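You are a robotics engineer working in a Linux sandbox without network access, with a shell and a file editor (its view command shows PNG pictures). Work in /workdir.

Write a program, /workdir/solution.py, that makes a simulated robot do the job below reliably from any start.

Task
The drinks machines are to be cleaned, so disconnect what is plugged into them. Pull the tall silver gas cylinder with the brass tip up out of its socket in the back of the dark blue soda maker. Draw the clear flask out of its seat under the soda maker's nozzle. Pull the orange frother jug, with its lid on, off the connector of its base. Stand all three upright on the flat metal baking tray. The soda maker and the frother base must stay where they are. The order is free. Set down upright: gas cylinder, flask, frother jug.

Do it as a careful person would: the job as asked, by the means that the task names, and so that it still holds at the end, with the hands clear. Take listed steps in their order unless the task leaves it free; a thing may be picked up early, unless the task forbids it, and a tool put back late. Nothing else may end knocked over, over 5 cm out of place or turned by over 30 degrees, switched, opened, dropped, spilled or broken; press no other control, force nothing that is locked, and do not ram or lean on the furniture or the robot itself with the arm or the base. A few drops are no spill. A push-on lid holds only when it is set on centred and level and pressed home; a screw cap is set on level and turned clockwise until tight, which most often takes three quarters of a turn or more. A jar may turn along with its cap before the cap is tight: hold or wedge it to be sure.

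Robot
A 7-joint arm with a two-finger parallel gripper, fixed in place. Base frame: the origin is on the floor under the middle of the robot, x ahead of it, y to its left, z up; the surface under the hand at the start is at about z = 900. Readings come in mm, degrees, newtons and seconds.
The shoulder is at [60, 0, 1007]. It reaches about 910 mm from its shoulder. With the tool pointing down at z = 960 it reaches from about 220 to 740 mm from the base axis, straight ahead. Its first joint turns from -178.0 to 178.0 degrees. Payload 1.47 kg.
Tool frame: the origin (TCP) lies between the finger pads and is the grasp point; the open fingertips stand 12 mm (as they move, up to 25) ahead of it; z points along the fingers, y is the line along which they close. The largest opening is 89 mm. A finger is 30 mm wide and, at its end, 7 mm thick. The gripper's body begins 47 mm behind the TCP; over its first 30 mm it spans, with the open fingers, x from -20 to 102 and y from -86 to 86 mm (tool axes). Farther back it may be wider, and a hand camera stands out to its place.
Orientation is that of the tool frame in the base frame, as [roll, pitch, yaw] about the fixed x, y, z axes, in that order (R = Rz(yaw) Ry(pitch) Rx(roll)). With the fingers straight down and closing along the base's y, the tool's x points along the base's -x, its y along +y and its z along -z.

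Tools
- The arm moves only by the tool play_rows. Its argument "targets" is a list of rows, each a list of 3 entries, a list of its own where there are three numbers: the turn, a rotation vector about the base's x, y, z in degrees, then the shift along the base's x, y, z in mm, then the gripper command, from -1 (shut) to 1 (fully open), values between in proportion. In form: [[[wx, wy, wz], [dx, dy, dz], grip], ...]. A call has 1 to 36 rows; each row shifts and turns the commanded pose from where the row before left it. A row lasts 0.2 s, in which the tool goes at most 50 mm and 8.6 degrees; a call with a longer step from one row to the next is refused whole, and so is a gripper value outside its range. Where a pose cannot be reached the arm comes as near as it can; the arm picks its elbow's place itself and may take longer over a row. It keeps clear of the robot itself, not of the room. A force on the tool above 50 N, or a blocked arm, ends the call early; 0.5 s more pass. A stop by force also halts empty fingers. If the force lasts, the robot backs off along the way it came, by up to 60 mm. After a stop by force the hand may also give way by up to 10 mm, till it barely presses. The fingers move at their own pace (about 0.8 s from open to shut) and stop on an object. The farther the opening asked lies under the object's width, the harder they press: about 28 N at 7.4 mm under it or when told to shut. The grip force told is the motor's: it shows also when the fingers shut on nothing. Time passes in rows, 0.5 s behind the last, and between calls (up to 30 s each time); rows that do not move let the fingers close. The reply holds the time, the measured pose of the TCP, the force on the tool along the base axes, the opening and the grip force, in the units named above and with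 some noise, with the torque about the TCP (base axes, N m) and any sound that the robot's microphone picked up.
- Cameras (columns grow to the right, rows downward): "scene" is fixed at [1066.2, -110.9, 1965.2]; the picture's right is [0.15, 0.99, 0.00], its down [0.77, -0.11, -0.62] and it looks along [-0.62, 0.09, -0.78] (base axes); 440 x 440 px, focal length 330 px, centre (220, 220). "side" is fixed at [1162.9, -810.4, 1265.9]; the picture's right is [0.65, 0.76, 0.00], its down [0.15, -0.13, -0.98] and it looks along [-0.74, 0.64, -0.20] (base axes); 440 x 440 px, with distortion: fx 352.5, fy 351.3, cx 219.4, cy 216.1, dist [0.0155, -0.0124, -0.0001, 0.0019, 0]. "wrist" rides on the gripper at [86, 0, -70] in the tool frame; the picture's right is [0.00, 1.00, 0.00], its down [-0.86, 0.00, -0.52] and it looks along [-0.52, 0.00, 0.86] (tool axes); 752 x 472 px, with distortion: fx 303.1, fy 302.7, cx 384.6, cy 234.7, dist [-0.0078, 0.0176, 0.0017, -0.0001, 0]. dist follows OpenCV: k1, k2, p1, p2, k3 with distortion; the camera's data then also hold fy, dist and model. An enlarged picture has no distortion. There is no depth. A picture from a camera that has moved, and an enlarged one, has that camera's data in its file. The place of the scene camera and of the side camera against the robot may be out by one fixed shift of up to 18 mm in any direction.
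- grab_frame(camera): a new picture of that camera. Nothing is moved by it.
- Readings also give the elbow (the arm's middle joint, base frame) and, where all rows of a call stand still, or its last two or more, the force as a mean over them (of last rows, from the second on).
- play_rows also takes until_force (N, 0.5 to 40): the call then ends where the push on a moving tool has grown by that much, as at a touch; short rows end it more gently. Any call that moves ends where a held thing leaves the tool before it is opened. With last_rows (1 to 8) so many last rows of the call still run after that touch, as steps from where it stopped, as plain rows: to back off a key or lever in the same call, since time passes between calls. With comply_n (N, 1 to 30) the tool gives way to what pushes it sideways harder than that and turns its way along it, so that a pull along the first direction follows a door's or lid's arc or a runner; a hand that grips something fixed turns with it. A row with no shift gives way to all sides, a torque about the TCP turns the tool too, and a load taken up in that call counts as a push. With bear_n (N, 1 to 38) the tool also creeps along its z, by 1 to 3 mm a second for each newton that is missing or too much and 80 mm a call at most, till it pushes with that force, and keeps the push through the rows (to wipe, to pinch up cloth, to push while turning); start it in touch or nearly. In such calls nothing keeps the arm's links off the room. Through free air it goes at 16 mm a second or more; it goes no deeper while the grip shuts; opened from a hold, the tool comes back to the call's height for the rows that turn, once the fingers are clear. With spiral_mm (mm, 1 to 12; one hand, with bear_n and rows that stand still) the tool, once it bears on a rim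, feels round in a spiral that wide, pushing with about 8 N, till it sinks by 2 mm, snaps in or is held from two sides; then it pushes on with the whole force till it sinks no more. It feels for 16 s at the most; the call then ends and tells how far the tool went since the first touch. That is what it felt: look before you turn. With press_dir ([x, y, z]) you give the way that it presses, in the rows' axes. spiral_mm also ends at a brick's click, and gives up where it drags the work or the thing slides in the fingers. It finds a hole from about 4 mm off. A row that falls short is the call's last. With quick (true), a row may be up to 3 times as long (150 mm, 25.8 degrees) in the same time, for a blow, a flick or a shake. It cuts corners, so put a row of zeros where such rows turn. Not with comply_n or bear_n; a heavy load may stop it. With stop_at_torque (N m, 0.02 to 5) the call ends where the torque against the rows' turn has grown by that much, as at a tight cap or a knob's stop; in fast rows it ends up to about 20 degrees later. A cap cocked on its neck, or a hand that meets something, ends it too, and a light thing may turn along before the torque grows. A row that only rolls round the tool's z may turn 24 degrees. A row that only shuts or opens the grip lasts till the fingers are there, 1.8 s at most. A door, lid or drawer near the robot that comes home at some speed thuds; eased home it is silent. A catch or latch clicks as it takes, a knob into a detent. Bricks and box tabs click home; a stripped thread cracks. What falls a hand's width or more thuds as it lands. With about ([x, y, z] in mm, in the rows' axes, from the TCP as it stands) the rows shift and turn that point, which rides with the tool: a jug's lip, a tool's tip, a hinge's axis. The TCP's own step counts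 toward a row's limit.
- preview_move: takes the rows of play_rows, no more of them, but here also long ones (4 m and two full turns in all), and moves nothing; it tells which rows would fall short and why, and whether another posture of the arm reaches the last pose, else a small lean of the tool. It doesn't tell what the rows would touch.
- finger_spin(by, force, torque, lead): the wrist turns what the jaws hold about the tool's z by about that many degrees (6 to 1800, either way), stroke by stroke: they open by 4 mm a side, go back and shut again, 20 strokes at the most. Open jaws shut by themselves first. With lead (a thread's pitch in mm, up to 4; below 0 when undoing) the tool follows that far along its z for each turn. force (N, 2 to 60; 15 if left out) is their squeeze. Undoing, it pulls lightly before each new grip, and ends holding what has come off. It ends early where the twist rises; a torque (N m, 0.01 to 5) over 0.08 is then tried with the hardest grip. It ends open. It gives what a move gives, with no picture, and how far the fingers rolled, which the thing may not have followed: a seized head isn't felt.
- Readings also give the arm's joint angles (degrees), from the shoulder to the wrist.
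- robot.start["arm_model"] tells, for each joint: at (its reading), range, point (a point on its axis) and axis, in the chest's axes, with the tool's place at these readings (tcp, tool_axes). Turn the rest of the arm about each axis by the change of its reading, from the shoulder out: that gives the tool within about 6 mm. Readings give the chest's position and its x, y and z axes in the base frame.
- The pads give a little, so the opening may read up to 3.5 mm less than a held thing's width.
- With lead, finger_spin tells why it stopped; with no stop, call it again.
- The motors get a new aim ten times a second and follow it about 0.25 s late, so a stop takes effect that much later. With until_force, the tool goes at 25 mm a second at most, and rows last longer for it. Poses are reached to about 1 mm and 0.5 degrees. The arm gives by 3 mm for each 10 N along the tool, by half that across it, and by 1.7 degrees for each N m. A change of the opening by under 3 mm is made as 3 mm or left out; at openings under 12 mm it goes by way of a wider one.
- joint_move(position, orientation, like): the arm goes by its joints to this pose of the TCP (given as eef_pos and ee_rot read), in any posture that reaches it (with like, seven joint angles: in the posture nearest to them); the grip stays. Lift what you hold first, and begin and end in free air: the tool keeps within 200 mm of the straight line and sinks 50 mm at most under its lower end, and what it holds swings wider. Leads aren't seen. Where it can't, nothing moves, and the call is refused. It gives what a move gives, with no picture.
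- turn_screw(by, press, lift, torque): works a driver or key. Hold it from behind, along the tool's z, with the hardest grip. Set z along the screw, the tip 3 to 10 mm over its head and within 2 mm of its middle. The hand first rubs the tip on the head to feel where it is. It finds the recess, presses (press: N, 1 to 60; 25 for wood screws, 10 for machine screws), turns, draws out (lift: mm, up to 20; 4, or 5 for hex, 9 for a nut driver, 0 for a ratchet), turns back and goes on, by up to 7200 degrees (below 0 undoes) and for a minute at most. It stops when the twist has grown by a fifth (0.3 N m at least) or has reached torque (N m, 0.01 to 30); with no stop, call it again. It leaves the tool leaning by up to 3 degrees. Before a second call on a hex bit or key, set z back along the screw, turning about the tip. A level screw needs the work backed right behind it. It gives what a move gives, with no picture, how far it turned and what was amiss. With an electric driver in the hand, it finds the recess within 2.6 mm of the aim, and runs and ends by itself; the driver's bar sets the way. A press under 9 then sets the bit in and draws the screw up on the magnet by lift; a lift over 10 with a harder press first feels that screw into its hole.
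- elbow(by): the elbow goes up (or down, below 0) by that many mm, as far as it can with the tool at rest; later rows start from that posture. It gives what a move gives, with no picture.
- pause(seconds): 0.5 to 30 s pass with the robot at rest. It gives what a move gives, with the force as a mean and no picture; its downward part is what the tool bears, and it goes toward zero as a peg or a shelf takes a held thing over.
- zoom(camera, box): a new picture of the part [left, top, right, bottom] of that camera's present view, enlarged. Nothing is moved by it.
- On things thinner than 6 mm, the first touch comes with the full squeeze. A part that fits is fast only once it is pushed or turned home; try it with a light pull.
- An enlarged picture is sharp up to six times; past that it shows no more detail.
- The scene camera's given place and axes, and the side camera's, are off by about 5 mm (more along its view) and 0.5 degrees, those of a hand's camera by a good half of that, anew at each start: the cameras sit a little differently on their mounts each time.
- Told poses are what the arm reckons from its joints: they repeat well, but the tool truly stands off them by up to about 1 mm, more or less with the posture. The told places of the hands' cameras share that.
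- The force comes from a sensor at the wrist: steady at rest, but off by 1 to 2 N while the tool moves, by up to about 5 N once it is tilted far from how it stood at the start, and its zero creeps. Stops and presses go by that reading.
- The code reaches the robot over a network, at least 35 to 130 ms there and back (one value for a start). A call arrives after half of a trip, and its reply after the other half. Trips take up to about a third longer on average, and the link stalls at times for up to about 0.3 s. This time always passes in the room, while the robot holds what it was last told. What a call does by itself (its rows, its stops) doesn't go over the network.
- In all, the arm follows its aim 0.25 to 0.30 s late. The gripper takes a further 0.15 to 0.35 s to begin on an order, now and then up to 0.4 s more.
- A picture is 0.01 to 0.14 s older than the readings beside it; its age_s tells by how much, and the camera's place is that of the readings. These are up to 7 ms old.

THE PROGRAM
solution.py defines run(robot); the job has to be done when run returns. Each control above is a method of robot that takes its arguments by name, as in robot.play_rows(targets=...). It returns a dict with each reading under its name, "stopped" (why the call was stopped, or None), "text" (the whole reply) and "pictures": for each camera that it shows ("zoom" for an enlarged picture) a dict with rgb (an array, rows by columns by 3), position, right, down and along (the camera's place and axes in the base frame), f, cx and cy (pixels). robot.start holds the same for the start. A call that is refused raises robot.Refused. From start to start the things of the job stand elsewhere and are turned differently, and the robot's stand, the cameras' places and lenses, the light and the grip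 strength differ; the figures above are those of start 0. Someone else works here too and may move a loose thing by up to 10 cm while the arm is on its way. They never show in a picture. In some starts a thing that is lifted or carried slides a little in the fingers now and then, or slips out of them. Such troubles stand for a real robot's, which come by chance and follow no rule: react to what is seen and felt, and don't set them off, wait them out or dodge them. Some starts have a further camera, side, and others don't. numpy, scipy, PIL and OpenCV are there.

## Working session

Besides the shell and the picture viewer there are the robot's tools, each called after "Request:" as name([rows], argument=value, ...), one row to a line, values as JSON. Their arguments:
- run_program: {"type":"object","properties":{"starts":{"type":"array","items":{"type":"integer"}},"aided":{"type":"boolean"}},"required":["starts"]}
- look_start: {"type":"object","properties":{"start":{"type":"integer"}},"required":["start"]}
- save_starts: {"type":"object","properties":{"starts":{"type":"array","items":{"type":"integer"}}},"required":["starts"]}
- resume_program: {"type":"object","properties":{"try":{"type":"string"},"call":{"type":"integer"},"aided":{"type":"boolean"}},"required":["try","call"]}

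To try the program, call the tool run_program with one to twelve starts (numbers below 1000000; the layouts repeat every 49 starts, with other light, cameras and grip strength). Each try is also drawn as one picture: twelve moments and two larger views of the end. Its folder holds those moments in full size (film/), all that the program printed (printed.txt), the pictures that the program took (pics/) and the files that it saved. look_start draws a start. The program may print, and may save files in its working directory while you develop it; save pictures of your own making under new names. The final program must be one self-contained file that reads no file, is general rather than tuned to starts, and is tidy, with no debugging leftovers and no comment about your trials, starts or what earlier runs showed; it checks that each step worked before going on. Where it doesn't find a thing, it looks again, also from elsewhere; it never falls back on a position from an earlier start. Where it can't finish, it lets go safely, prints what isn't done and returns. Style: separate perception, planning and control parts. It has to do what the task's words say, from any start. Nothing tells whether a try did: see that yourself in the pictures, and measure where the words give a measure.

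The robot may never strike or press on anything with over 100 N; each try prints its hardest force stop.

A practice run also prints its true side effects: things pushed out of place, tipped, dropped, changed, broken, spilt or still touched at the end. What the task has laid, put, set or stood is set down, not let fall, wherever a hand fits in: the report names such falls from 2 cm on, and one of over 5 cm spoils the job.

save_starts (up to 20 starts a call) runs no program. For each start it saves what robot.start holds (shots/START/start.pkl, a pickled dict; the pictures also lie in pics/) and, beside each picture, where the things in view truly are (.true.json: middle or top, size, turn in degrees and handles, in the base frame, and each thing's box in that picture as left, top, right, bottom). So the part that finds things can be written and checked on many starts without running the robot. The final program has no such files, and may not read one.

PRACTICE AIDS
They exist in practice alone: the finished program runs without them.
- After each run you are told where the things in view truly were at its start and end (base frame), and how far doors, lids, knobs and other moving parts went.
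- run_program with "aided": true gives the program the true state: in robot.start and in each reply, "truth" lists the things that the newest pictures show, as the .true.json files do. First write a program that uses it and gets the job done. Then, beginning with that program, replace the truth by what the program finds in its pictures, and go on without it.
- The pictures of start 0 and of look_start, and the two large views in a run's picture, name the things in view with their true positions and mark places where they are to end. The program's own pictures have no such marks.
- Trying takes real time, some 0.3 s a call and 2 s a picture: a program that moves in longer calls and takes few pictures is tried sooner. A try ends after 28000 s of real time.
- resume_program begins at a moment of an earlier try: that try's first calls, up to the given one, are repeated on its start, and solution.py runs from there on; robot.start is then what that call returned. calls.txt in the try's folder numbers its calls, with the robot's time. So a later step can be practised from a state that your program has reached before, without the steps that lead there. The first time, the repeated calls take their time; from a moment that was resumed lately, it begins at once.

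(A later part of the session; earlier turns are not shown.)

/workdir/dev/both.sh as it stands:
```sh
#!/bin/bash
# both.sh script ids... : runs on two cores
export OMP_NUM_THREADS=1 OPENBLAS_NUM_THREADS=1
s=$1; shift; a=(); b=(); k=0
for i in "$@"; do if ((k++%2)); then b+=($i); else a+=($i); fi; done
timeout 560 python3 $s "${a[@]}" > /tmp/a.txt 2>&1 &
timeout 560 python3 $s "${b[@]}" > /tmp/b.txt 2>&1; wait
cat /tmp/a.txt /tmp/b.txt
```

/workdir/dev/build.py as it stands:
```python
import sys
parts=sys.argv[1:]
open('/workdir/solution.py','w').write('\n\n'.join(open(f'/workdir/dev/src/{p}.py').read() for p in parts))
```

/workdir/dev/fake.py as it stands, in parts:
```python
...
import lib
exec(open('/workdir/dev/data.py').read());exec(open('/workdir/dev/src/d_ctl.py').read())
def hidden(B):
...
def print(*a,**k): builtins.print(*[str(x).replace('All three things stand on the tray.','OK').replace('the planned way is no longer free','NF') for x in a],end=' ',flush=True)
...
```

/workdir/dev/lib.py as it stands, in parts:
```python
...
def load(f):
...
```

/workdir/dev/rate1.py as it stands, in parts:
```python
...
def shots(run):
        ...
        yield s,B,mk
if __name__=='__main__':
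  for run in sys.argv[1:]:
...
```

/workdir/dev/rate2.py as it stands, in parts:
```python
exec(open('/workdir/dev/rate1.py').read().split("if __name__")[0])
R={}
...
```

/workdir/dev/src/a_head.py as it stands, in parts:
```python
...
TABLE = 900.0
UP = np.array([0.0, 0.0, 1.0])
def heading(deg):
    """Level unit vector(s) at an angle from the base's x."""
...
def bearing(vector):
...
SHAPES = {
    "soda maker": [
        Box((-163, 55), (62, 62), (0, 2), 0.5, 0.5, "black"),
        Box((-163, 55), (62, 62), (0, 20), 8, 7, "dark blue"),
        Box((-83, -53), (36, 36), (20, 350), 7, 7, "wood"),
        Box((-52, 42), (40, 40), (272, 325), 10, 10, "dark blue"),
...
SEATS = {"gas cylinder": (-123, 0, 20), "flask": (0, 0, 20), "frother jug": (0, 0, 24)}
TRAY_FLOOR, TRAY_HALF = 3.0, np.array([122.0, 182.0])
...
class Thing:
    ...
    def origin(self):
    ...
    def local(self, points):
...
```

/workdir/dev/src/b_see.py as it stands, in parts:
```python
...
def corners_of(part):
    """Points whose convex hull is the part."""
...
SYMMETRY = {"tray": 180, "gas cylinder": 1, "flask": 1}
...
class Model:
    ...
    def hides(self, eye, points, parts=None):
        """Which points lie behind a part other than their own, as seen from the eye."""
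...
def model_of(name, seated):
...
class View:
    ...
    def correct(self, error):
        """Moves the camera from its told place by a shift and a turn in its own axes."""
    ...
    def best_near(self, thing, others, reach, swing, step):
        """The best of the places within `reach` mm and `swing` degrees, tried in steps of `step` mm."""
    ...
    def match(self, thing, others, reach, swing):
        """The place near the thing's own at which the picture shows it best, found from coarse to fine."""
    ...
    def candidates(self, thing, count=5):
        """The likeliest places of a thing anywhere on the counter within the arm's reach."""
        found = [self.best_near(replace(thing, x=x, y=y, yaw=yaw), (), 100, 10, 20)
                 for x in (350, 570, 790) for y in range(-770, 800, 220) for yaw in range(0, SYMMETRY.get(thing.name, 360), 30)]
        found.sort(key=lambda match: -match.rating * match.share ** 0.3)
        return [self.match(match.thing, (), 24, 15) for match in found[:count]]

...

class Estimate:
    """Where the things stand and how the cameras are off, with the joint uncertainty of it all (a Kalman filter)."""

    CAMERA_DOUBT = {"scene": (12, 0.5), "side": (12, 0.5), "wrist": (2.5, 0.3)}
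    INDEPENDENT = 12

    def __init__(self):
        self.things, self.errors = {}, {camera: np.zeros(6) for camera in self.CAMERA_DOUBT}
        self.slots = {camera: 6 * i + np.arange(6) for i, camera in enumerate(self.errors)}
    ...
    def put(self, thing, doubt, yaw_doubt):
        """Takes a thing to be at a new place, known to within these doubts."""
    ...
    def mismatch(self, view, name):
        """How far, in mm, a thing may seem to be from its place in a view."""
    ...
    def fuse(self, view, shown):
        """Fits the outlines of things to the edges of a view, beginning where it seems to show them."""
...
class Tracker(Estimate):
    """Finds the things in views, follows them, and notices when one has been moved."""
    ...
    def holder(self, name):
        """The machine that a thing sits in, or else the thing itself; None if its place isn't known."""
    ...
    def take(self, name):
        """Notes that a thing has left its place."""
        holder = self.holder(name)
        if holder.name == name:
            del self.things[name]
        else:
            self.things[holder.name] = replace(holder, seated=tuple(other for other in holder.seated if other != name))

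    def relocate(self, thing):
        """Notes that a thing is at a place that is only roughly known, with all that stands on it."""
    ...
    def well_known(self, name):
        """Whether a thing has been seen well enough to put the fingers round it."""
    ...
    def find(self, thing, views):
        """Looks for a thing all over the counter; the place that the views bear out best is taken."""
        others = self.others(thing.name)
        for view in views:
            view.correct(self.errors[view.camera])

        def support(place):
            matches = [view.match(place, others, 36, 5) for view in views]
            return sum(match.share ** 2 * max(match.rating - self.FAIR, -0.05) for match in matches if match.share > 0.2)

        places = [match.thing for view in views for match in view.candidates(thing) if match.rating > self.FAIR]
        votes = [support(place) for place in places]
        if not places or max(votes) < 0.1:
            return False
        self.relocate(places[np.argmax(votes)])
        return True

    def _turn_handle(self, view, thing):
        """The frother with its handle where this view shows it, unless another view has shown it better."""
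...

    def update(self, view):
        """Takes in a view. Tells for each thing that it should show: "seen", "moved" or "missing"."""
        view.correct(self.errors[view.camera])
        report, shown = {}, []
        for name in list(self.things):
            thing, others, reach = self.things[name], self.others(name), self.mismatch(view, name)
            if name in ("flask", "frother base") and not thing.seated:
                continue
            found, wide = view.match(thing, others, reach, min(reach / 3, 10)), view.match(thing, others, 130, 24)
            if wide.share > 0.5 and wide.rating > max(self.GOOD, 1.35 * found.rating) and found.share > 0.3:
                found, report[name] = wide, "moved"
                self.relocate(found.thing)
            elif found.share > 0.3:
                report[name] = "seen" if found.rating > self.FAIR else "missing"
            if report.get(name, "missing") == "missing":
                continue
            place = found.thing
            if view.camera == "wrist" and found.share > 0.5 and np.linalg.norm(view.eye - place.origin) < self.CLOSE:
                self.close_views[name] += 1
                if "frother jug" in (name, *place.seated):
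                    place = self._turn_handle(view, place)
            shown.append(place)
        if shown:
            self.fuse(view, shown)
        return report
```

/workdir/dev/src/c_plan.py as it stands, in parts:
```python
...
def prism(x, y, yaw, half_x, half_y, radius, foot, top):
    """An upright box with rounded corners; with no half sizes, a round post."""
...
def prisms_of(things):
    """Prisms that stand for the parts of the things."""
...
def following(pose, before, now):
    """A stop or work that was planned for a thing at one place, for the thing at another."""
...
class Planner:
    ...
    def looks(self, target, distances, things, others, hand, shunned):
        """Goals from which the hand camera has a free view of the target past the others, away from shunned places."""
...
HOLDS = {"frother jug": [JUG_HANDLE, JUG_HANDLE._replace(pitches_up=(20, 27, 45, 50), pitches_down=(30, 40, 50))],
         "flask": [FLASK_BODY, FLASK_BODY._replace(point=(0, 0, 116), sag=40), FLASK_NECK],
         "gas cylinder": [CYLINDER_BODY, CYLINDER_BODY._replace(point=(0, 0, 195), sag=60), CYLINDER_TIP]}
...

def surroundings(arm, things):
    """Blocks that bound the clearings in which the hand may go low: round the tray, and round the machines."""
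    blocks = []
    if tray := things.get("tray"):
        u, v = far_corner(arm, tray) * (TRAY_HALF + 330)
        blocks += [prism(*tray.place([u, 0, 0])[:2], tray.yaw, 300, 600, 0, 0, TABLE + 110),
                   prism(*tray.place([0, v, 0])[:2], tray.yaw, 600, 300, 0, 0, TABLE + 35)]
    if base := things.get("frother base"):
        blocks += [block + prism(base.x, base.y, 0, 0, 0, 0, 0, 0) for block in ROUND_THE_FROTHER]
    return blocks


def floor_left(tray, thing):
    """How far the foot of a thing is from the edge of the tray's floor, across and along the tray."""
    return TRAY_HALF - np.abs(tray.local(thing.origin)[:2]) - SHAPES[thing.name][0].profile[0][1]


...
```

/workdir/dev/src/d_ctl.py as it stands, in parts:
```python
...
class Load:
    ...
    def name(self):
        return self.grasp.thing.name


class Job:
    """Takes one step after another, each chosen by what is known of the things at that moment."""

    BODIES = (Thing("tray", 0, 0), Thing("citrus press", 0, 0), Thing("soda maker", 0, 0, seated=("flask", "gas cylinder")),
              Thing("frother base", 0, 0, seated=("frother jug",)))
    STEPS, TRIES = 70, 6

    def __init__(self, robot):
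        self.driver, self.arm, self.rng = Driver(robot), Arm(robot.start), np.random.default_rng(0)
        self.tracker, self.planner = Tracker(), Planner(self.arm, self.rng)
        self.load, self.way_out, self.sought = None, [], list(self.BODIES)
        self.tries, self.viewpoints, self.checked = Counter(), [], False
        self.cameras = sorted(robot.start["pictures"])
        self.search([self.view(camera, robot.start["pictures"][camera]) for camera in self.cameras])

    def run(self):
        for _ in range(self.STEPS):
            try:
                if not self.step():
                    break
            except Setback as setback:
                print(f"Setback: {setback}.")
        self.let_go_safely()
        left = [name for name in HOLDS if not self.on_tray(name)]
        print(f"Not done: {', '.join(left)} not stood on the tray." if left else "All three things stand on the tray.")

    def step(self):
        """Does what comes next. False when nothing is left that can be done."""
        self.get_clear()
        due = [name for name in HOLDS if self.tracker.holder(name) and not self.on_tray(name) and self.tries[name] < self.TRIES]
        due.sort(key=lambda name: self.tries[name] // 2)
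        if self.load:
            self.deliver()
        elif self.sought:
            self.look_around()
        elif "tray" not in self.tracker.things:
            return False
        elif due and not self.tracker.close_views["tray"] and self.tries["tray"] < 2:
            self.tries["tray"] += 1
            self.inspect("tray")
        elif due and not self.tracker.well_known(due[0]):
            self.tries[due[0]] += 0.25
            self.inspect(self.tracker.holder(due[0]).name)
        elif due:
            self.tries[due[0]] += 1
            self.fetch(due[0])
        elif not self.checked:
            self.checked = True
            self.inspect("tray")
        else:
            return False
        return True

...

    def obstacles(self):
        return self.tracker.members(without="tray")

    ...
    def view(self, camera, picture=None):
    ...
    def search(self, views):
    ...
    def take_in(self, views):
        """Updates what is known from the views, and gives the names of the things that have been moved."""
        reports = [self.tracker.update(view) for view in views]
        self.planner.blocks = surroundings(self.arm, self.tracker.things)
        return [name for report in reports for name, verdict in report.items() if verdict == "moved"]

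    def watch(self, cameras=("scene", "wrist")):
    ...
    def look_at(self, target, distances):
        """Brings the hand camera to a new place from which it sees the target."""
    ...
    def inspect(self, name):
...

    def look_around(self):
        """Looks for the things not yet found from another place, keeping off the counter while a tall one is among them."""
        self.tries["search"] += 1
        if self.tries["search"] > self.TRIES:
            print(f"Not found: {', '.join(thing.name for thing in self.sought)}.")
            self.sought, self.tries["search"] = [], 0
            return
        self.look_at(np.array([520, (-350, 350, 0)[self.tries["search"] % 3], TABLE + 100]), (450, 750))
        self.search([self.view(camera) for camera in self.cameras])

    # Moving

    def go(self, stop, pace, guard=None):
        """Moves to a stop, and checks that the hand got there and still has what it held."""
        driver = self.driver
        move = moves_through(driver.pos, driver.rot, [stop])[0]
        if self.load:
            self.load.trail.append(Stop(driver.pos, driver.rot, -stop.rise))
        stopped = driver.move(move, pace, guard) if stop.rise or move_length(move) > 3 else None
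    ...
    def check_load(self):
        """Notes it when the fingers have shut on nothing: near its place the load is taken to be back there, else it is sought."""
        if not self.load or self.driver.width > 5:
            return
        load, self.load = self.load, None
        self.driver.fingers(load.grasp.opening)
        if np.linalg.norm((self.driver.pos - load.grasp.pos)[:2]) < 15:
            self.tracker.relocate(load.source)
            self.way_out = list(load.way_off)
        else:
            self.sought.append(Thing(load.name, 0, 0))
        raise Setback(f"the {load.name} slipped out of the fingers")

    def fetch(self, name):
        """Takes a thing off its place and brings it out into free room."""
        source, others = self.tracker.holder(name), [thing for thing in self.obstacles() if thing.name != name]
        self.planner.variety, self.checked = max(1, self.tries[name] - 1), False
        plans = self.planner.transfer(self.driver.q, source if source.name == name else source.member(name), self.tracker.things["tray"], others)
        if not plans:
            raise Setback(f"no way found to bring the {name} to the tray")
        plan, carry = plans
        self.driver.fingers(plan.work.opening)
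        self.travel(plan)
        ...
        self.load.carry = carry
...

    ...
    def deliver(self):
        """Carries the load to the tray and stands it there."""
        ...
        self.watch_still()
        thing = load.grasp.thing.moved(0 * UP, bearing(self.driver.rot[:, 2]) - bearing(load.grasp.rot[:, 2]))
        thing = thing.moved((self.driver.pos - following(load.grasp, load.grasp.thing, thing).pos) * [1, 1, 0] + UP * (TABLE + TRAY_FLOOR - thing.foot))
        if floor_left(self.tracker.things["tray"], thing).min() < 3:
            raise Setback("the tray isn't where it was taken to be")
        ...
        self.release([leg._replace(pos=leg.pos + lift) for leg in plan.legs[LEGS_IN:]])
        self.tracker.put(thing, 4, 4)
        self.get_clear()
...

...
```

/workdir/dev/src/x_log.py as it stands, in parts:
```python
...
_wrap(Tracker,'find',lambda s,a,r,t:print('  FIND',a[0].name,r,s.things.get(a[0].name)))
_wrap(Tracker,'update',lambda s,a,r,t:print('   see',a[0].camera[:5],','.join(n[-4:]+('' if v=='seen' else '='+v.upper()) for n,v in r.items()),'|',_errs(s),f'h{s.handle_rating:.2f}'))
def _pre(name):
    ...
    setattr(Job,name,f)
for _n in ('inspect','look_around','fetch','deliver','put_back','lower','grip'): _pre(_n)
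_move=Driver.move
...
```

```bash
cd /workdir && python3 - <<'E'
def sub(s,a,b):
    assert s.count(a)==1,(s.count(a),a)
    return s.replace(a,b)
s=open('dev/src/b_see.py').read()
s=sub(s,'''        """The likeliest places of a thing anywhere on the counter within the arm's reach."""
        found = [self.best_near(replace(thing, x=x, y=y, yaw=yaw), (), 100, 10, 20)
                 for x in (350, 570, 790) for y in range(-770, 800, 220) for yaw in range(0, SYMMETRY.get(thing.name, 360), 30)]
''','''        """The likeliest places of a loose thing round where it was lost, or of another anywhere within the arm's reach."""
        centres = product((350, 570, 790), range(-770, 800, 220))
        if thing.name in SEATS:
            centres = product((thing.x - 110, thing.x + 110), (thing.y - 110, thing.y + 110))
        found = [self.best_near(replace(thing, x=x, y=y, yaw=yaw, foot=TABLE), (), 100, 10, 20)
                 for x, y in centres for yaw in range(0, SYMMETRY.get(thing.name, 360), 30)]
''')
s=sub(s,'''        """Looks for a thing all over the counter; the place that the views bear out best is taken."""''','''        """Looks for a thing in the views; the free place that they bear out best is taken."""''')
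s=sub(s,'''        places = [match.thing for view in views for match in view.candidates(thing) if match.rating > self.FAIR]
''','''        def is_free(place):
            foot = place.place(20 * UP + 22 * heading(np.arange(0, 360, 45)))
            return not any(model_of(other.name, other.seated).hides(other.local(point + 200 * UP), other.local(point[None] - 10 * UP))[0]
                           for other in others if other.name != "tray" for point in foot)

        places = [match.thing for view in views for match in view.candidates(thing) if match.rating > self.FAIR]
        places = [place for place in places if thing.name not in SEATS or is_free(place)]
''') if False else s
s=sub(s,'''        places = [match.thing for view in views for match in view.candidates(thing) if match.rating > self.FAIR]
''','''        places = [match.thing for view in views for match in view.candidates(thing) if match.rating > self.FAIR]
        if thing.name in SEATS:
            places = [place for place in places if not any(other.name != "tray" and overlap(place, other) for other in others)]
''')
s=sub(s,'''class Estimate:''','''def overlap(thing, other):
    """Whether a round thing would stand on the other's foot."""
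    corners = corners_of(SHAPES[other.name][0])[:, :2].astype(np.float32)
    middle = other.local(thing.origin)[:2].tolist()
    return cv2.pointPolygonTest(cv2.convexHull(corners), middle, True) > 10 - foot_radius(thing)


class Estimate:''')
a=s.index("    def update(self, view):")
s=s[:a]+'''    def _locate(self, view, name):
        """The best match of a thing near its place, or farther off where that is much better; and whether it is the latter."""
        thing, others, reach = self.things[name], self.others(name), self.mismatch(view, name)
        near = view.match(thing, others, reach, min(reach / 3, 10))
        if name != "flask" and near.share > 0.3:
            wide = view.match(thing, others, 130, 24)
            if wide.share > 0.5 and wide.rating > max(self.GOOD, 1.35 * near.rating):
                return wide, True
        return near, False

    def update(self, view):
        """Takes in a view, and gives the names of the things that it shows to have been moved."""
        view.correct(self.errors[view.camera])
        moved, shown = [], []
        for name, thing in list(self.things.items()):
            if (name == "frother base" and not thing.seated) or (name == "flask" and view.camera != "wrist"):
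                continue
            (place, rating, share), elsewhere = self._locate(view, name)
            if elsewhere:
                moved.append(name)
                self.relocate(place)
            if view.camera == "wrist" and share > 0.5 and np.linalg.norm(view.eye - place.origin) < self.CLOSE:
                self.close_views[name] = self.close_views[name] + (rating > self.GOOD - 0.02) if rating > self.FAIR else 0
                if rating > self.FAIR and "frother jug" in (name, *place.seated):
                    place = self._turn_handle(view, place)
            if share > 0.3 and rating > self.FAIR:
                shown.append(place)
        if shown:
            self.fuse(view, shown)
        return moved
'''
s=sub(s,'''        if holder.name == name:
            del self.things[name]
''','''        self.close_views[name] = 0
        if holder.name == name:
            del self.things[name]
''')
open('dev/src/b_see.py','w').write(s)

s=open('dev/src/a_head.py').read()
s+='''

def foot_radius(thing):
    return SHAPES[thing.name][0].profile[0][1]
'''
open('dev/src/a_head.py','w').write(s)

s=open('dev/src/c_plan.py').read()
s=sub(s,"SHAPES[thing.name][0].profile[0][1]","foot_radius(thing)")
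s=sub(s,'''def surroundings(arm, things):
    """Blocks that bound the clearings in which the hand may go low: round the tray, and round the machines."""
    blocks = []
''','''def surroundings(arm, things, sought=()):
    """Blocks that bound the clearings in which the hand may go low, and cover the counter while a tall thing is unfound."""
    unfound = [thing for thing in sought if thing.name not in things and thing.name not in SEATS]
    blocks = [prism(1290, 0, 0, 1000, 2000, 0, 0, max(part[7] for part in prisms_of(unfound)))] if unfound else []
''')
open('dev/src/c_plan.py','w').write(s)

s=open('dev/src/d_ctl.py').read()
s=sub(s,"STEPS, TRIES = 70, 6","STEPS, TRIES, LOOKS = 90, 8, 5")
s=sub(s,"self.tries, self.viewpoints, self.checked = Counter(), [], False","self.tries, self.looks, self.viewpoints, self.checked = Counter(), Counter(), [], False")
s=sub(s,"left = [name for name in HOLDS if not self.on_tray(name)]","left = [name for name in HOLDS if not self.is_done(name)]")
a=s.index("        due = [name for name in HOLDS");b=s.index("    def obstacles(self)")
s=s[:a]+'''        due = [name for name in HOLDS if self.tracker.holder(name) and not self.is_done(name) and self.tries[name] < self.TRIES]
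        due.sort(key=lambda name: (not self.on_tray(name), self.tries[name] // 2))
        if self.load:
            self.deliver()
        elif self.sought:
            self.look_around()
        elif "tray" not in self.tracker.things:
            return False
        elif due and not self.tracker.close_views["tray"] and self.looks["tray"] < self.LOOKS:
            self.make_sure("tray")
        elif due and (self.on_tray(due[0]) or not self.tracker.well_known(due[0])):
            self.make_sure(due[0])
        elif due:
            self.fetch(due[0])
        elif not self.checked:
            self.inspect("tray")
            self.checked = True
        else:
            return False
        return True

    def on_tray(self, name):
        things = self.tracker.things
        return name in things and "tray" in things and floor_left(things["tray"], things[name]).min() > -3

    def is_done(self, name):
        """Whether a thing has been seen from close by standing on the tray."""
        return self.on_tray(name) and self.tracker.close_views[name] > 0

'''+s[b:]
s=sub(s,'''        reports = [self.tracker.update(view) for view in views]
        self.planner.blocks = surroundings(self.arm, self.tracker.things)
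        return [name for report in reports for name, verdict in report.items() if verdict == "moved"]
''','''        moved = [name for view in views for name in self.tracker.update(view)]
        self.planner.blocks = surroundings(self.arm, self.tracker.things, self.sought)
        return moved
''')
a=s.index("    def look_around(self):");b=s.index("    # Moving")
s=s[:a]+'''    def make_sure(self, name):
        """Takes a close look at a thing or its machine; what several looks don't bear out is sought anew."""
        self.looks[name] += 1
        if self.looks[name] % self.LOOKS:
            self.inspect(self.tracker.holder(name).name)
        else:
            self.tries[name] += 3
            self.sought.append(self.tracker.holder(name))

    def look_around(self):
        """Looks from another place for the things that are sought, and gives them up after some such looks."""
        self.looks["counter"] += 1
        if self.looks["counter"] > self.LOOKS:
            print(f"Not found: {', '.join(thing.name for thing in self.sought)}.")
            self.sought = []
        elif self.sought[0].name in SEATS:
            self.look_at(np.r_[self.sought[0].origin[:2], TABLE + 80], (380, 600))
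        else:
            self.look_at(np.array([520, (-350, 350, 0)[self.looks["counter"] % 3], TABLE + 100]), (450, 750))
        self.search([self.view(camera) for camera in self.cameras])
        self.looks["counter"] *= bool(self.sought)

'''+s[b:]
s=sub(s,"self.sought.append(Thing(load.name, 0, 0))","self.sought.append(load.thing_at(self.driver.pos, self.driver.rot))")
s=sub(s,'''        return self.grasp.thing.name

''','''        return self.grasp.thing.name

    def thing_at(self, pos, rot):
        """The thing as it is held with the tool at this pose, if it hasn't slid."""
        turned = self.grasp.thing.moved(0 * UP, bearing(rot[:, 1]) - bearing(self.grasp.rot[:, 1]))
        return turned.moved(pos - following(self.grasp, self.grasp.thing, turned).pos)

''')
s=sub(s,'''        self.planner.variety, self.checked = max(1, self.tries[name] - 1), False
''','''        self.tries[name] += 1
        self.looks[name], self.checked, self.planner.variety = 0, False, max(1, self.tries[name] - 1)
''')
s=sub(s,'''        thing = load.grasp.thing.moved(0 * UP, bearing(self.driver.rot[:, 2]) - bearing(load.grasp.rot[:, 2]))
        thing = thing.moved((self.driver.pos - following(load.grasp, load.grasp.thing, thing).pos) * [1, 1, 0] + UP * (TABLE + TRAY_FLOOR - thing.foot))
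''','''        thing = replace(load.thing_at(self.driver.pos, self.driver.rot), foot=TABLE + TRAY_FLOOR)
''')
s=sub(s,"self.tracker.put(thing, 4, 4)","self.tracker.put(thing, 7, 8)")
open('dev/src/d_ctl.py','w').write(s)

s=open('dev/src/x_log.py').read()
s=sub(s,"','.join(n[-4:]+('' if v=='seen' else '='+v.upper()) for n,v in r.items())","'MOVED '+str(r) if r else '',''.join(str(min(9,s.close_views[n])) for n in s.things)")
s=sub(s,"('inspect','look_around'","('inspect','look_around'")
open('dev/src/x_log.py','w').write(s)
E
sed -n '/def step/,/return True/p' dev/src/d_ctl.py | tail -12; python3 dev/build.py a_head b_see c_plan d_ctl x_log
```

```text
        elif due and not self.tracker.close_views["tray"] and self.looks["tray"] < self.LOOKS:
            self.make_sure("tray")
        elif due and (self.on_tray(due[0]) or not self.tracker.well_known(due[0])):
            self.make_sure(due[0])
        elif due:
            self.fetch(due[0])
        elif not self.checked:
            self.inspect("tray")
            self.checked = True
        else:
            return False
        return True
```

```bash
cd /workdir && python3 - <<'E'
def sub(s,a,b):
    assert s.count(a)==1,(s.count(a),a)
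    return s.replace(a,b)
s=open('dev/src/d_ctl.py').read()
s=sub(s,'''            self.inspect("tray")
            self.checked = True
''','''            self.checked = True
            self.inspect("tray")
''')
s=sub(s,'''        self.looks["counter"] *= bool(self.sought)
''','''        if not self.sought:
            self.looks["counter"] = 0
''')
open('dev/src/d_ctl.py','w').write(s)
E
cat > dev/lost1.py <<'E'
exec(open('/workdir/dev/rate1.py').read().split("if __name__")[0])
import time
def tracker(s,B,without):
    T=Tracker();T.errors=dict(s['errors']);T.covariance=s['cov'].copy();T.things={n:t for n,t in B.items() if n!=without};return T
for a in sys.argv[1:]:
    run,*rest=a.split(',');L=list(shots(run))
    if rest:
        n,name,x,y=rest;name=[k for k in HOLDS if name in k][0];S=[l for l in L if int(n)<=l[0]['n']<=int(n)+2];T=tracker(*S[0][:2],name)
        print(run,[l[0]['camera'] for l in S],T.find(Thing(name,float(x),float(y)),[l[2]() for l in S]),T.things.get(name));continue
    S=L[-2:];B=S[0][1];o=run
    for name in HOLDS:
        T=tracker(*S[0][:2],name);t=time.time();r=T.find(B[name].moved((70,-60,0)),[l[2]() for l in S])
        o+=f' | {name[-3:]} {r and np.linalg.norm(T.things[name].origin-B[name].origin).round()}'
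        T=tracker(*S[0][:2],None);T.things={n:t for n,t in B.items()};keep=T.things.pop(name);r=T.find(Thing(name,520,90),[l[2]() for l in S]);o+=f' fp {r and T.things[name].origin.round()}'
    print(o,flush=True)
E
dev/both.sh dev/lost1.py 019_start5,37,jug,470,500 020_start19,131,gas,172,-166 020_start19,131,gas,300,100 020_start{0,2,6,11,13,14,15,16,17,18}
```

```text
019_start5 ['scene', 'side', 'wrist'] True Thing(name='frother jug', x=np.float64(520.0), y=np.float64(628.0), yaw=np.float64(134.20000000000002), foot=np.float64(900.0), seated=())
020_start19 ['scene', 'side', 'wrist'] False None
020_start2 | jug 4.0 fp False | ask 7.0 fp False | der 11.0 fp False
020_start11 | jug 7.0 fp False | ask 5.0 fp False | der 5.0 fp False
020_start14 | jug 5.0 fp False | ask 11.0 fp False | der 12.0 fp False
020_start16 | jug 4.0 fp False | ask False fp False | der 4.0 fp False
020_start18 | jug 3.0 fp False | ask 4.0 fp False | der 4.0 fp False
020_start19 ['scene', 'side', 'wrist'] False None
020_start0 | jug 5.0 fp False | ask 10.0 fp False | der 7.0 fp False
020_start6 | jug 7.0 fp False | ask 7.0 fp False | der 10.0 fp [494. 206. 900.]
020_start13 | jug 4.0 fp False | ask 5.0 fp False | der 5.0 fp False
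020_start15 | jug 4.0 fp False | ask 4.0 fp False | der 5.0 fp False
020_start17 | jug 12.0 fp False | ask 5.0 fp False | der 9.0 fp False
```

```bash
cd /workdir && ls dev dev/src && wc -l dev/src/*.py && python3 dev/build.py a_head b_see c_plan d_ctl x_log && wc -l solution.py && cat dev/src/d_ctl.py
```

```text
dev:
both.sh
build.py
data.py
dbg.py
fake.py
feas.py
feas2.py
feas3.py
feas4.py
feas5.py
hard.py
hard2.py
hard3.py
jug5.py
jugfeas.py
jugtab.py
lib.py
lost1.py
m1.png
m2.png
mont.py
mw.py
off.py
ov.py
pred.py
rate1.py
rate2.py
shape.py
src
src_bak1
src_bak2
src_bak3
sum.sh
t_first.py
t_glob.py
t_seq.py
tab.py
why.py
why2.py
zero.py

dev/src:
a_head.py
b_see.py
c_plan.py
d_ctl.py
old_plan.py
x_1.py
x_ctl.py
x_dev.py
x_grasp.py
x_log.py
x_survey.py
x_truth.py
   140 dev/src/a_head.py
   435 dev/src/b_see.py
   778 dev/src/c_plan.py
   382 dev/src/d_ctl.py
   254 dev/src/old_plan.py
    13 dev/src/x_1.py
    78 dev/src/x_ctl.py
    66 dev/src/x_dev.py
    78 dev/src/x_grasp.py
    83 dev/src/x_log.py
    65 dev/src/x_survey.py
    11 dev/src/x_truth.py
  2383 total
1826 solution.py
# =============================================================================
# Control
# =============================================================================

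FREE_PACE, LEG_PACE, FINE_PACE, TOUCH_PACE = 44.0, 18.0, 5.0, 3.5
BUMP = 6.0


class Setback(Exception):
    """A step didn't go as planned."""


class Driver:
    """The robot's readings and its plain motions."""

    FULL_OPENING = 89.0

    def __init__(self, robot):
        self.robot, self.grip = robot, 1.0
        self._read(robot.start)

    def _read(self, reply):
        self.q, self.pos = np.array(reply["joint angles"]), np.array(reply["eef_pos"])
        self.rot = Rotation.from_euler("xyz", reply["ee_rot"], degrees=True).as_matrix()
        self.force, self.width = np.array(reply["ft_force"]), reply["gripper_width"]
        return reply.get("stopped")

    def _call(self, control, **arguments):
        try:
            return self._read(getattr(self.robot, control)(**arguments))
        except self.robot.Refused as refusal:
            raise Setback(refusal) from None

    def move(self, move, pace, guard=None):
        """Makes a straight move, eased in and out, or an elbow swing. Tells why it was stopped, if it was."""
        if move[6]:
            return self._call("elbow", by=float(move[6]))
        count = max(2, int(np.ceil(1.35 * move_length(move * [1, 1, 1, 1.4, 1.4, 1.4, 1]) / pace)))
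        times = (np.arange(count) + 0.5) / count
        shares = np.minimum(1, 4 * np.minimum(times, 1 - times))
        for part in np.array_split(shares / shares.sum(), 1 + (count - 1) // 36):
            rows = [[(share * move[3:6]).tolist(), (share * move[:3]).tolist(), self.grip] for share in part]
            stopped = self._call("play_rows", targets=rows, **({"until_force": guard} if guard else {}))
            if stopped:
                return stopped
        return None

    def fingers(self, opening):
        self.grip = 2 * opening / self.FULL_OPENING - 1
        self._call("play_rows", targets=3 * [[[0, 0, 0], [0, 0, 0], self.grip]])

    def steady_force(self):
        self._call("pause", seconds=0.5)
        return self.force

    def picture(self, camera):
        return self.robot.grab_frame(camera=camera)["pictures"][camera]


@dataclass
class Load:
    """A thing in the hand: how it was grasped, what it came from, and the ways back there and away from there."""

    grasp: Work
    source: Thing
    way_off: list
    trail: list
    weight: float = 0.0
    carry: Plan = None

    @property
    def name(self):
        return self.grasp.thing.name

    def thing_at(self, pos, rot):
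        """The thing as it is held with the tool at this pose, if it hasn't slid."""
        turned = self.grasp.thing.moved(0 * UP, bearing(rot[:, 1]) - bearing(self.grasp.rot[:, 1]))
        return turned.moved(pos - following(self.grasp, self.grasp.thing, turned).pos)


class Job:
    """Takes one step after another, each chosen by what is known of the things at that moment."""

    BODIES = (Thing("tray", 0, 0), Thing("citrus press", 0, 0), Thing("soda maker", 0, 0, seated=("flask", "gas cylinder")),
              Thing("frother base", 0, 0, seated=("frother jug",)))
    STEPS, TRIES, LOOKS = 90, 8, 5

    def __init__(self, robot):
        self.driver, self.arm, self.rng = Driver(robot), Arm(robot.start), np.random.default_rng(0)
        self.tracker, self.planner = Tracker(), Planner(self.arm, self.rng)
        self.load, self.way_out, self.sought = None, [], list(self.BODIES)
        self.tries, self.looks, self.viewpoints, self.checked = Counter(), Counter(), [], False
        self.cameras = sorted(robot.start["pictures"])
        self.search([self.view(camera, robot.start["pictures"][camera]) for camera in self.cameras])

    def run(self):
        for _ in range(self.STEPS):
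            try:
                if not self.step():
                    break
            except Setback as setback:
                print(f"Setback: {setback}.")
        self.let_go_safely()
        left = [name for name in HOLDS if not self.is_done(name)]
        print(f"Not done: {', '.join(left)} not stood on the tray." if left else "All three things stand on the tray.")

    def step(self):
        """Does what comes next. False when nothing is left that can be done."""
        self.get_clear()
        due = [name for name in HOLDS if self.tracker.holder(name) and not self.is_done(name) and self.tries[name] < self.TRIES]
        due.sort(key=lambda name: (not self.on_tray(name), self.tries[name] // 2))
        if self.load:
            self.deliver()
        elif self.sought:
            self.look_around()
        elif "tray" not in self.tracker.things:
            return False
        elif due and not self.tracker.close_views["tray"] and self.looks["tray"] < self.LOOKS:
            self.make_sure("tray")
        elif due and (self.on_tray(due[0]) or not self.tracker.well_known(due[0])):
            self.make_sure(due[0])
        elif due:
            self.fetch(due[0])
        elif not self.checked:
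            self.checked = True
            self.inspect("tray")
        else:
            return False
        return True

    def on_tray(self, name):
        things = self.tracker.things
        return name in things and "tray" in things and floor_left(things["tray"], things[name]).min() > -3

    def is_done(self, name):
        """Whether a thing has been seen from close by standing on the tray."""
        return self.on_tray(name) and self.tracker.close_views[name] > 0

    def obstacles(self):
        return self.tracker.members(without="tray")

    def hand(self):
        return loaded_hand(self.load.grasp) if self.load else hand_spheres(max(self.driver.width, 20))

    # Looking

    def view(self, camera, picture=None):
        return View(camera, picture or self.driver.picture(camera), self.arm.bulk(self.driver.q, self.hand()))

    def search(self, views):
        self.sought = [thing for thing in self.sought if not self.tracker.find(thing, views)]
        self.take_in(views)

    def take_in(self, views):
        """Updates what is known from the views, and gives the names of the things that have been moved."""
        moved = [name for view in views for name in self.tracker.update(view)]
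        self.planner.blocks = surroundings(self.arm, self.tracker.things, self.sought)
        return moved

    def watch(self, cameras=("scene", "wrist")):
        return self.take_in([self.view(camera) for camera in cameras])

    def look_at(self, target, distances):
        """Brings the hand camera to a new place from which it sees the target."""
        things, hand = self.obstacles(), self.hand()
        others = [thing for thing in things if np.linalg.norm((thing.origin - target)[:2]) > 135]
        plan = self.planner.plan(self.driver.q, self.planner.looks(target, distances, things, others, hand, self.viewpoints[-2:]), things, hand)
        if not plan:
            raise Setback("no way to a place to look from")
        self.travel(plan)
        self.viewpoints.append(self.driver.pos + self.driver.rot @ CAMERA_PLACE)

    def inspect(self, name):
        middle = {"soda maker": (-55, 0, 200), "frother base": (0, 0, 70), "gas cylinder": (0, 0, 150)}.get(name, (0, 0, 60))
        self.look_at(self.tracker.things[name].place(middle), (290, 470))

    def make_sure(self, name):
        """Takes a close look at a thing or its machine; what several looks don't bear out is sought anew."""
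        self.looks[name] += 1
        if self.looks[name] % self.LOOKS:
            self.inspect(self.tracker.holder(name).name)
        else:
            self.tries[name] += 3
            self.sought.append(self.tracker.holder(name))

    def look_around(self):
        """Looks from another place for the things that are sought, and gives them up after some such looks."""
        self.looks["counter"] += 1
        if self.looks["counter"] > self.LOOKS:
            print(f"Not found: {', '.join(thing.name for thing in self.sought)}.")
            self.sought = []
        elif self.sought[0].name in SEATS:
            self.look_at(np.r_[self.sought[0].origin[:2], TABLE + 80], (380, 600))
        else:
            self.look_at(np.array([520, (-350, 350, 0)[self.looks["counter"] % 3], TABLE + 100]), (450, 750))
        self.search([self.view(camera) for camera in self.cameras])
        if not self.sought:
            self.looks["counter"] = 0

    # Moving

    def go(self, stop, pace, guard=None):
        """Moves to a stop, and checks that the hand got there and still has what it held."""
        driver = self.driver
        move = moves_through(driver.pos, driver.rot, [stop])[0]
        if self.load:
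            self.load.trail.append(Stop(driver.pos, driver.rot, -stop.rise))
        stopped = driver.move(move, pace, guard) if stop.rise or move_length(move) > 3 else None
        self.check_load()
        if stopped:
            raise Setback(stopped.split(";")[0])
        if move_length(move_between(driver.pos, driver.rot, stop.pos, stop.rot)) > 15:
            raise Setback("the arm fell short of a pose")

    def shifted(self, shift):
        return Stop(self.driver.pos + shift, self.driver.rot, 0)

    def travel(self, plan):
        """Follows a plan's way through free room, checking at each stop that the rest can still be made, and looks at its end."""
        while plan.way:
            if not self.planner.still_free(self.driver.q, plan, self.obstacles(), self.hand()):
                raise Setback("the planned way is no longer free")
            stop, plan = plan.way[0], plan._replace(way=plan.way[1:])
            self.go(stop, FREE_PACE)
        self.watch_still()

    def watch_still(self):
        moved = self.watch()
        if moved:
            raise Setback(f"the {moved[0]} has been moved")

    def go_in(self, stop, pace):
        """Makes a leg toward the work, and keeps its beginning as a stop of the way out."""
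        if move_length(move_between(self.driver.pos, self.driver.rot, stop.pos, stop.rot)) > 4:
            self.way_out.insert(0, self.shifted(0))
            self.go(stop, pace, BUMP)
            self.watch_still()

    def get_clear(self):
        """Leaves the work by its way out, and draws away from whatever is still too near."""
        while self.way_out:
            self.go(self.way_out.pop(0), LEG_PACE, BUMP)
        space = self.planner.free_space(self.obstacles(), self.hand())
        wanted = MARGIN - 5 + 2 * max((self.tracker.doubt(name) for name in ("citrus press", "soda maker") if name in self.tracker.things), default=10)
        if space.clearance(self.driver.q)[0] < min(wanted, 35):
            self.go(self.shifted(self.planner.escape(self.driver.q, space)), LEG_PACE, BUMP)

    # Taking and setting down

    def check_load(self):
        """Notes it when the fingers have shut on nothing: near its place the load is taken to be back there, else it is sought."""
        if not self.load or self.driver.width > 5:
            return
        load, self.load = self.load, None
        self.driver.fingers(load.grasp.opening)
        if np.linalg.norm((self.driver.pos - load.grasp.pos)[:2]) < 15:
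            self.tracker.relocate(load.source)
            self.way_out = list(load.way_off)
        else:
            self.sought.append(load.thing_at(self.driver.pos, self.driver.rot))
        raise Setback(f"the {load.name} slipped out of the fingers")

    def fetch(self, name):
        """Takes a thing off its place and brings it out into free room."""
        source, others = self.tracker.holder(name), [thing for thing in self.obstacles() if thing.name != name]
        self.tries[name] += 1
        self.looks[name], self.checked, self.planner.variety = 0, False, max(1, self.tries[name] - 1)
        plans = self.planner.transfer(self.driver.q, source if source.name == name else source.member(name), self.tracker.things["tray"], others)
        if not plans:
            raise Setback(f"no way found to bring the {name} to the tray")
        plan, carry = plans
        self.driver.fingers(plan.work.opening)
        self.travel(plan)
        for leg, pace in zip(plan.legs, (LEG_PACE, LEG_PACE, FINE_PACE)):
            now = self.tracker.holder(name)
            if np.linalg.norm(following(plan.work, source, now).pos - plan.work.pos) > 10 or abs(now.yaw - source.yaw) > 5:
                raise Setback(f"the {name} isn't where it was taken to be")
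            self.go_in(following(leg, source, now), pace)
        thing = now if now.name == name else now.member(name)
        self.grip(plan.work._replace(pos=self.driver.pos, rot=self.driver.rot, thing=thing))
        self.load.carry = carry
        self.draw_out([following(leg, source, now) for leg in plan.legs[LEGS_IN:]])

    def grip(self, grasp):
        name, unloaded = grasp.thing.name, self.driver.steady_force()
        self.driver.fingers(0)
        if not -7 < self.driver.width - grasp.hold.width < 5:
            self.driver.fingers(grasp.opening)
            self.tracker.relocate(self.tracker.holder(name))
            raise Setback(f"the fingers didn't close on the {name}")
        self.load, self.way_out = Load(grasp, self.tracker.holder(name), self.way_out, [], unloaded[2]), []
        self.tracker.take(name)

    def draw_out(self, legs):
        """Lifts the load off its seat and takes it out along the legs; what snags is put back."""
        load, expected = self.load, WEIGHTS[self.load.name]
        self.way_out = list(legs)
        try:
            self.go(self.way_out.pop(0), FINE_PACE, min(38, expected + 7 * self.tries[load.name]))
            load.weight -= self.driver.steady_force()[2]
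            if load.weight > 1.5 * expected + 3:
                raise Setback(f"more than the {load.name} hangs on the hand")
            if load.weight < 0.5 * expected:
                raise Setback(f"the {load.name} hasn't come off its seat")
            self.go(self.way_out.pop(0), LEG_PACE, BUMP)
            self.go(self.way_out.pop(0), LEG_PACE)
        except Setback:
            if self.load:
                self.put_back()
            raise

    def put_back(self):
        """Takes the load back the way it came and lets go of it there."""
        load, trail = self.load, self.load.trail[::-1]
        try:
            for stop in trail[:-1]:
                self.go(stop, LEG_PACE, BUMP)
        finally:
            if self.load:
                self.lower(self.driver.pos[2] - load.grasp.pos[2] + 5)
                self.release(load.way_off)
                self.tracker.relocate(load.source)

    def lower(self, depth):
        """Lowers the load, by `depth` at most, till what is under it bears its weight. Tells whether that happened."""
        driver, bottom = self.driver, self.driver.pos[2] - depth
        hanging, borne = driver.steady_force()[2], 0.0
        for _ in range(30):
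            if borne > min(self.load.weight, WEIGHTS[self.load.name]) + 1 or driver.pos[2] < bottom + 1:
                break
            if borne < 0.5 and not driver.move(shift_by(UP * (bottom - driver.pos[2])), TOUCH_PACE, 2.5):
                return False
            driver.move(shift_by(-0.8 * UP), TOUCH_PACE)
            borne = driver.steady_force()[2] - hanging
        return borne > 0.5

    def release(self, way_out):
        self.driver.fingers(self.load.grasp.opening)
        self.load, self.way_out = None, list(way_out)

    def deliver(self):
        """Carries the load to the tray and stands it there."""
        load, tray = self.load, self.tracker.things["tray"]
        plan, load.carry = load.carry, None
        self.tries[load.name] += 0.5 * (not plan)
        if self.tries[load.name] > self.TRIES + 3:
            return self.put_back()
        if not plan or not self.planner.still_free(self.driver.q, plan, self.obstacles(), self.hand()) or floor_left(tray, plan.work.thing).min() < 12:
            self.planner.variety = max(1, self.tries[load.name] - 1)
            plan = self.planner.carry(self.driver.q, load.grasp, tray, self.obstacles())
        if not plan:
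            raise Setback(f"no way found to bring the {load.name} to the tray")
        self.travel(plan)
        for leg in plan.legs[:LEGS_IN - 1]:
            self.go_in(leg, LEG_PACE)
        self.way_out.insert(0, self.shifted(0))
        touched = self.lower(self.driver.pos[2] - plan.work.pos[2] + 8)
        self.check_load()
        if not touched:
            raise Setback(f"the {load.name} didn't touch down on the tray's floor")
        self.watch_still()
        thing = replace(load.thing_at(self.driver.pos, self.driver.rot), foot=TABLE + TRAY_FLOOR)
        if floor_left(self.tracker.things["tray"], thing).min() < 3:
            raise Setback("the tray isn't where it was taken to be")
        lift = self.driver.pos - plan.work.pos
        self.release([leg._replace(pos=leg.pos + lift) for leg in plan.legs[LEGS_IN:]])
        self.tracker.put(thing, 7, 8)
        self.get_clear()
        self.watch()

    def let_go_safely(self):
        for _ in range(4):
            try:
                if self.load:
                    self.put_back()
                return self.get_clear()
            except Setback as setback:
                print(f"Setback: {setback}.")


def run(robot):
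    Job(robot).run()
```

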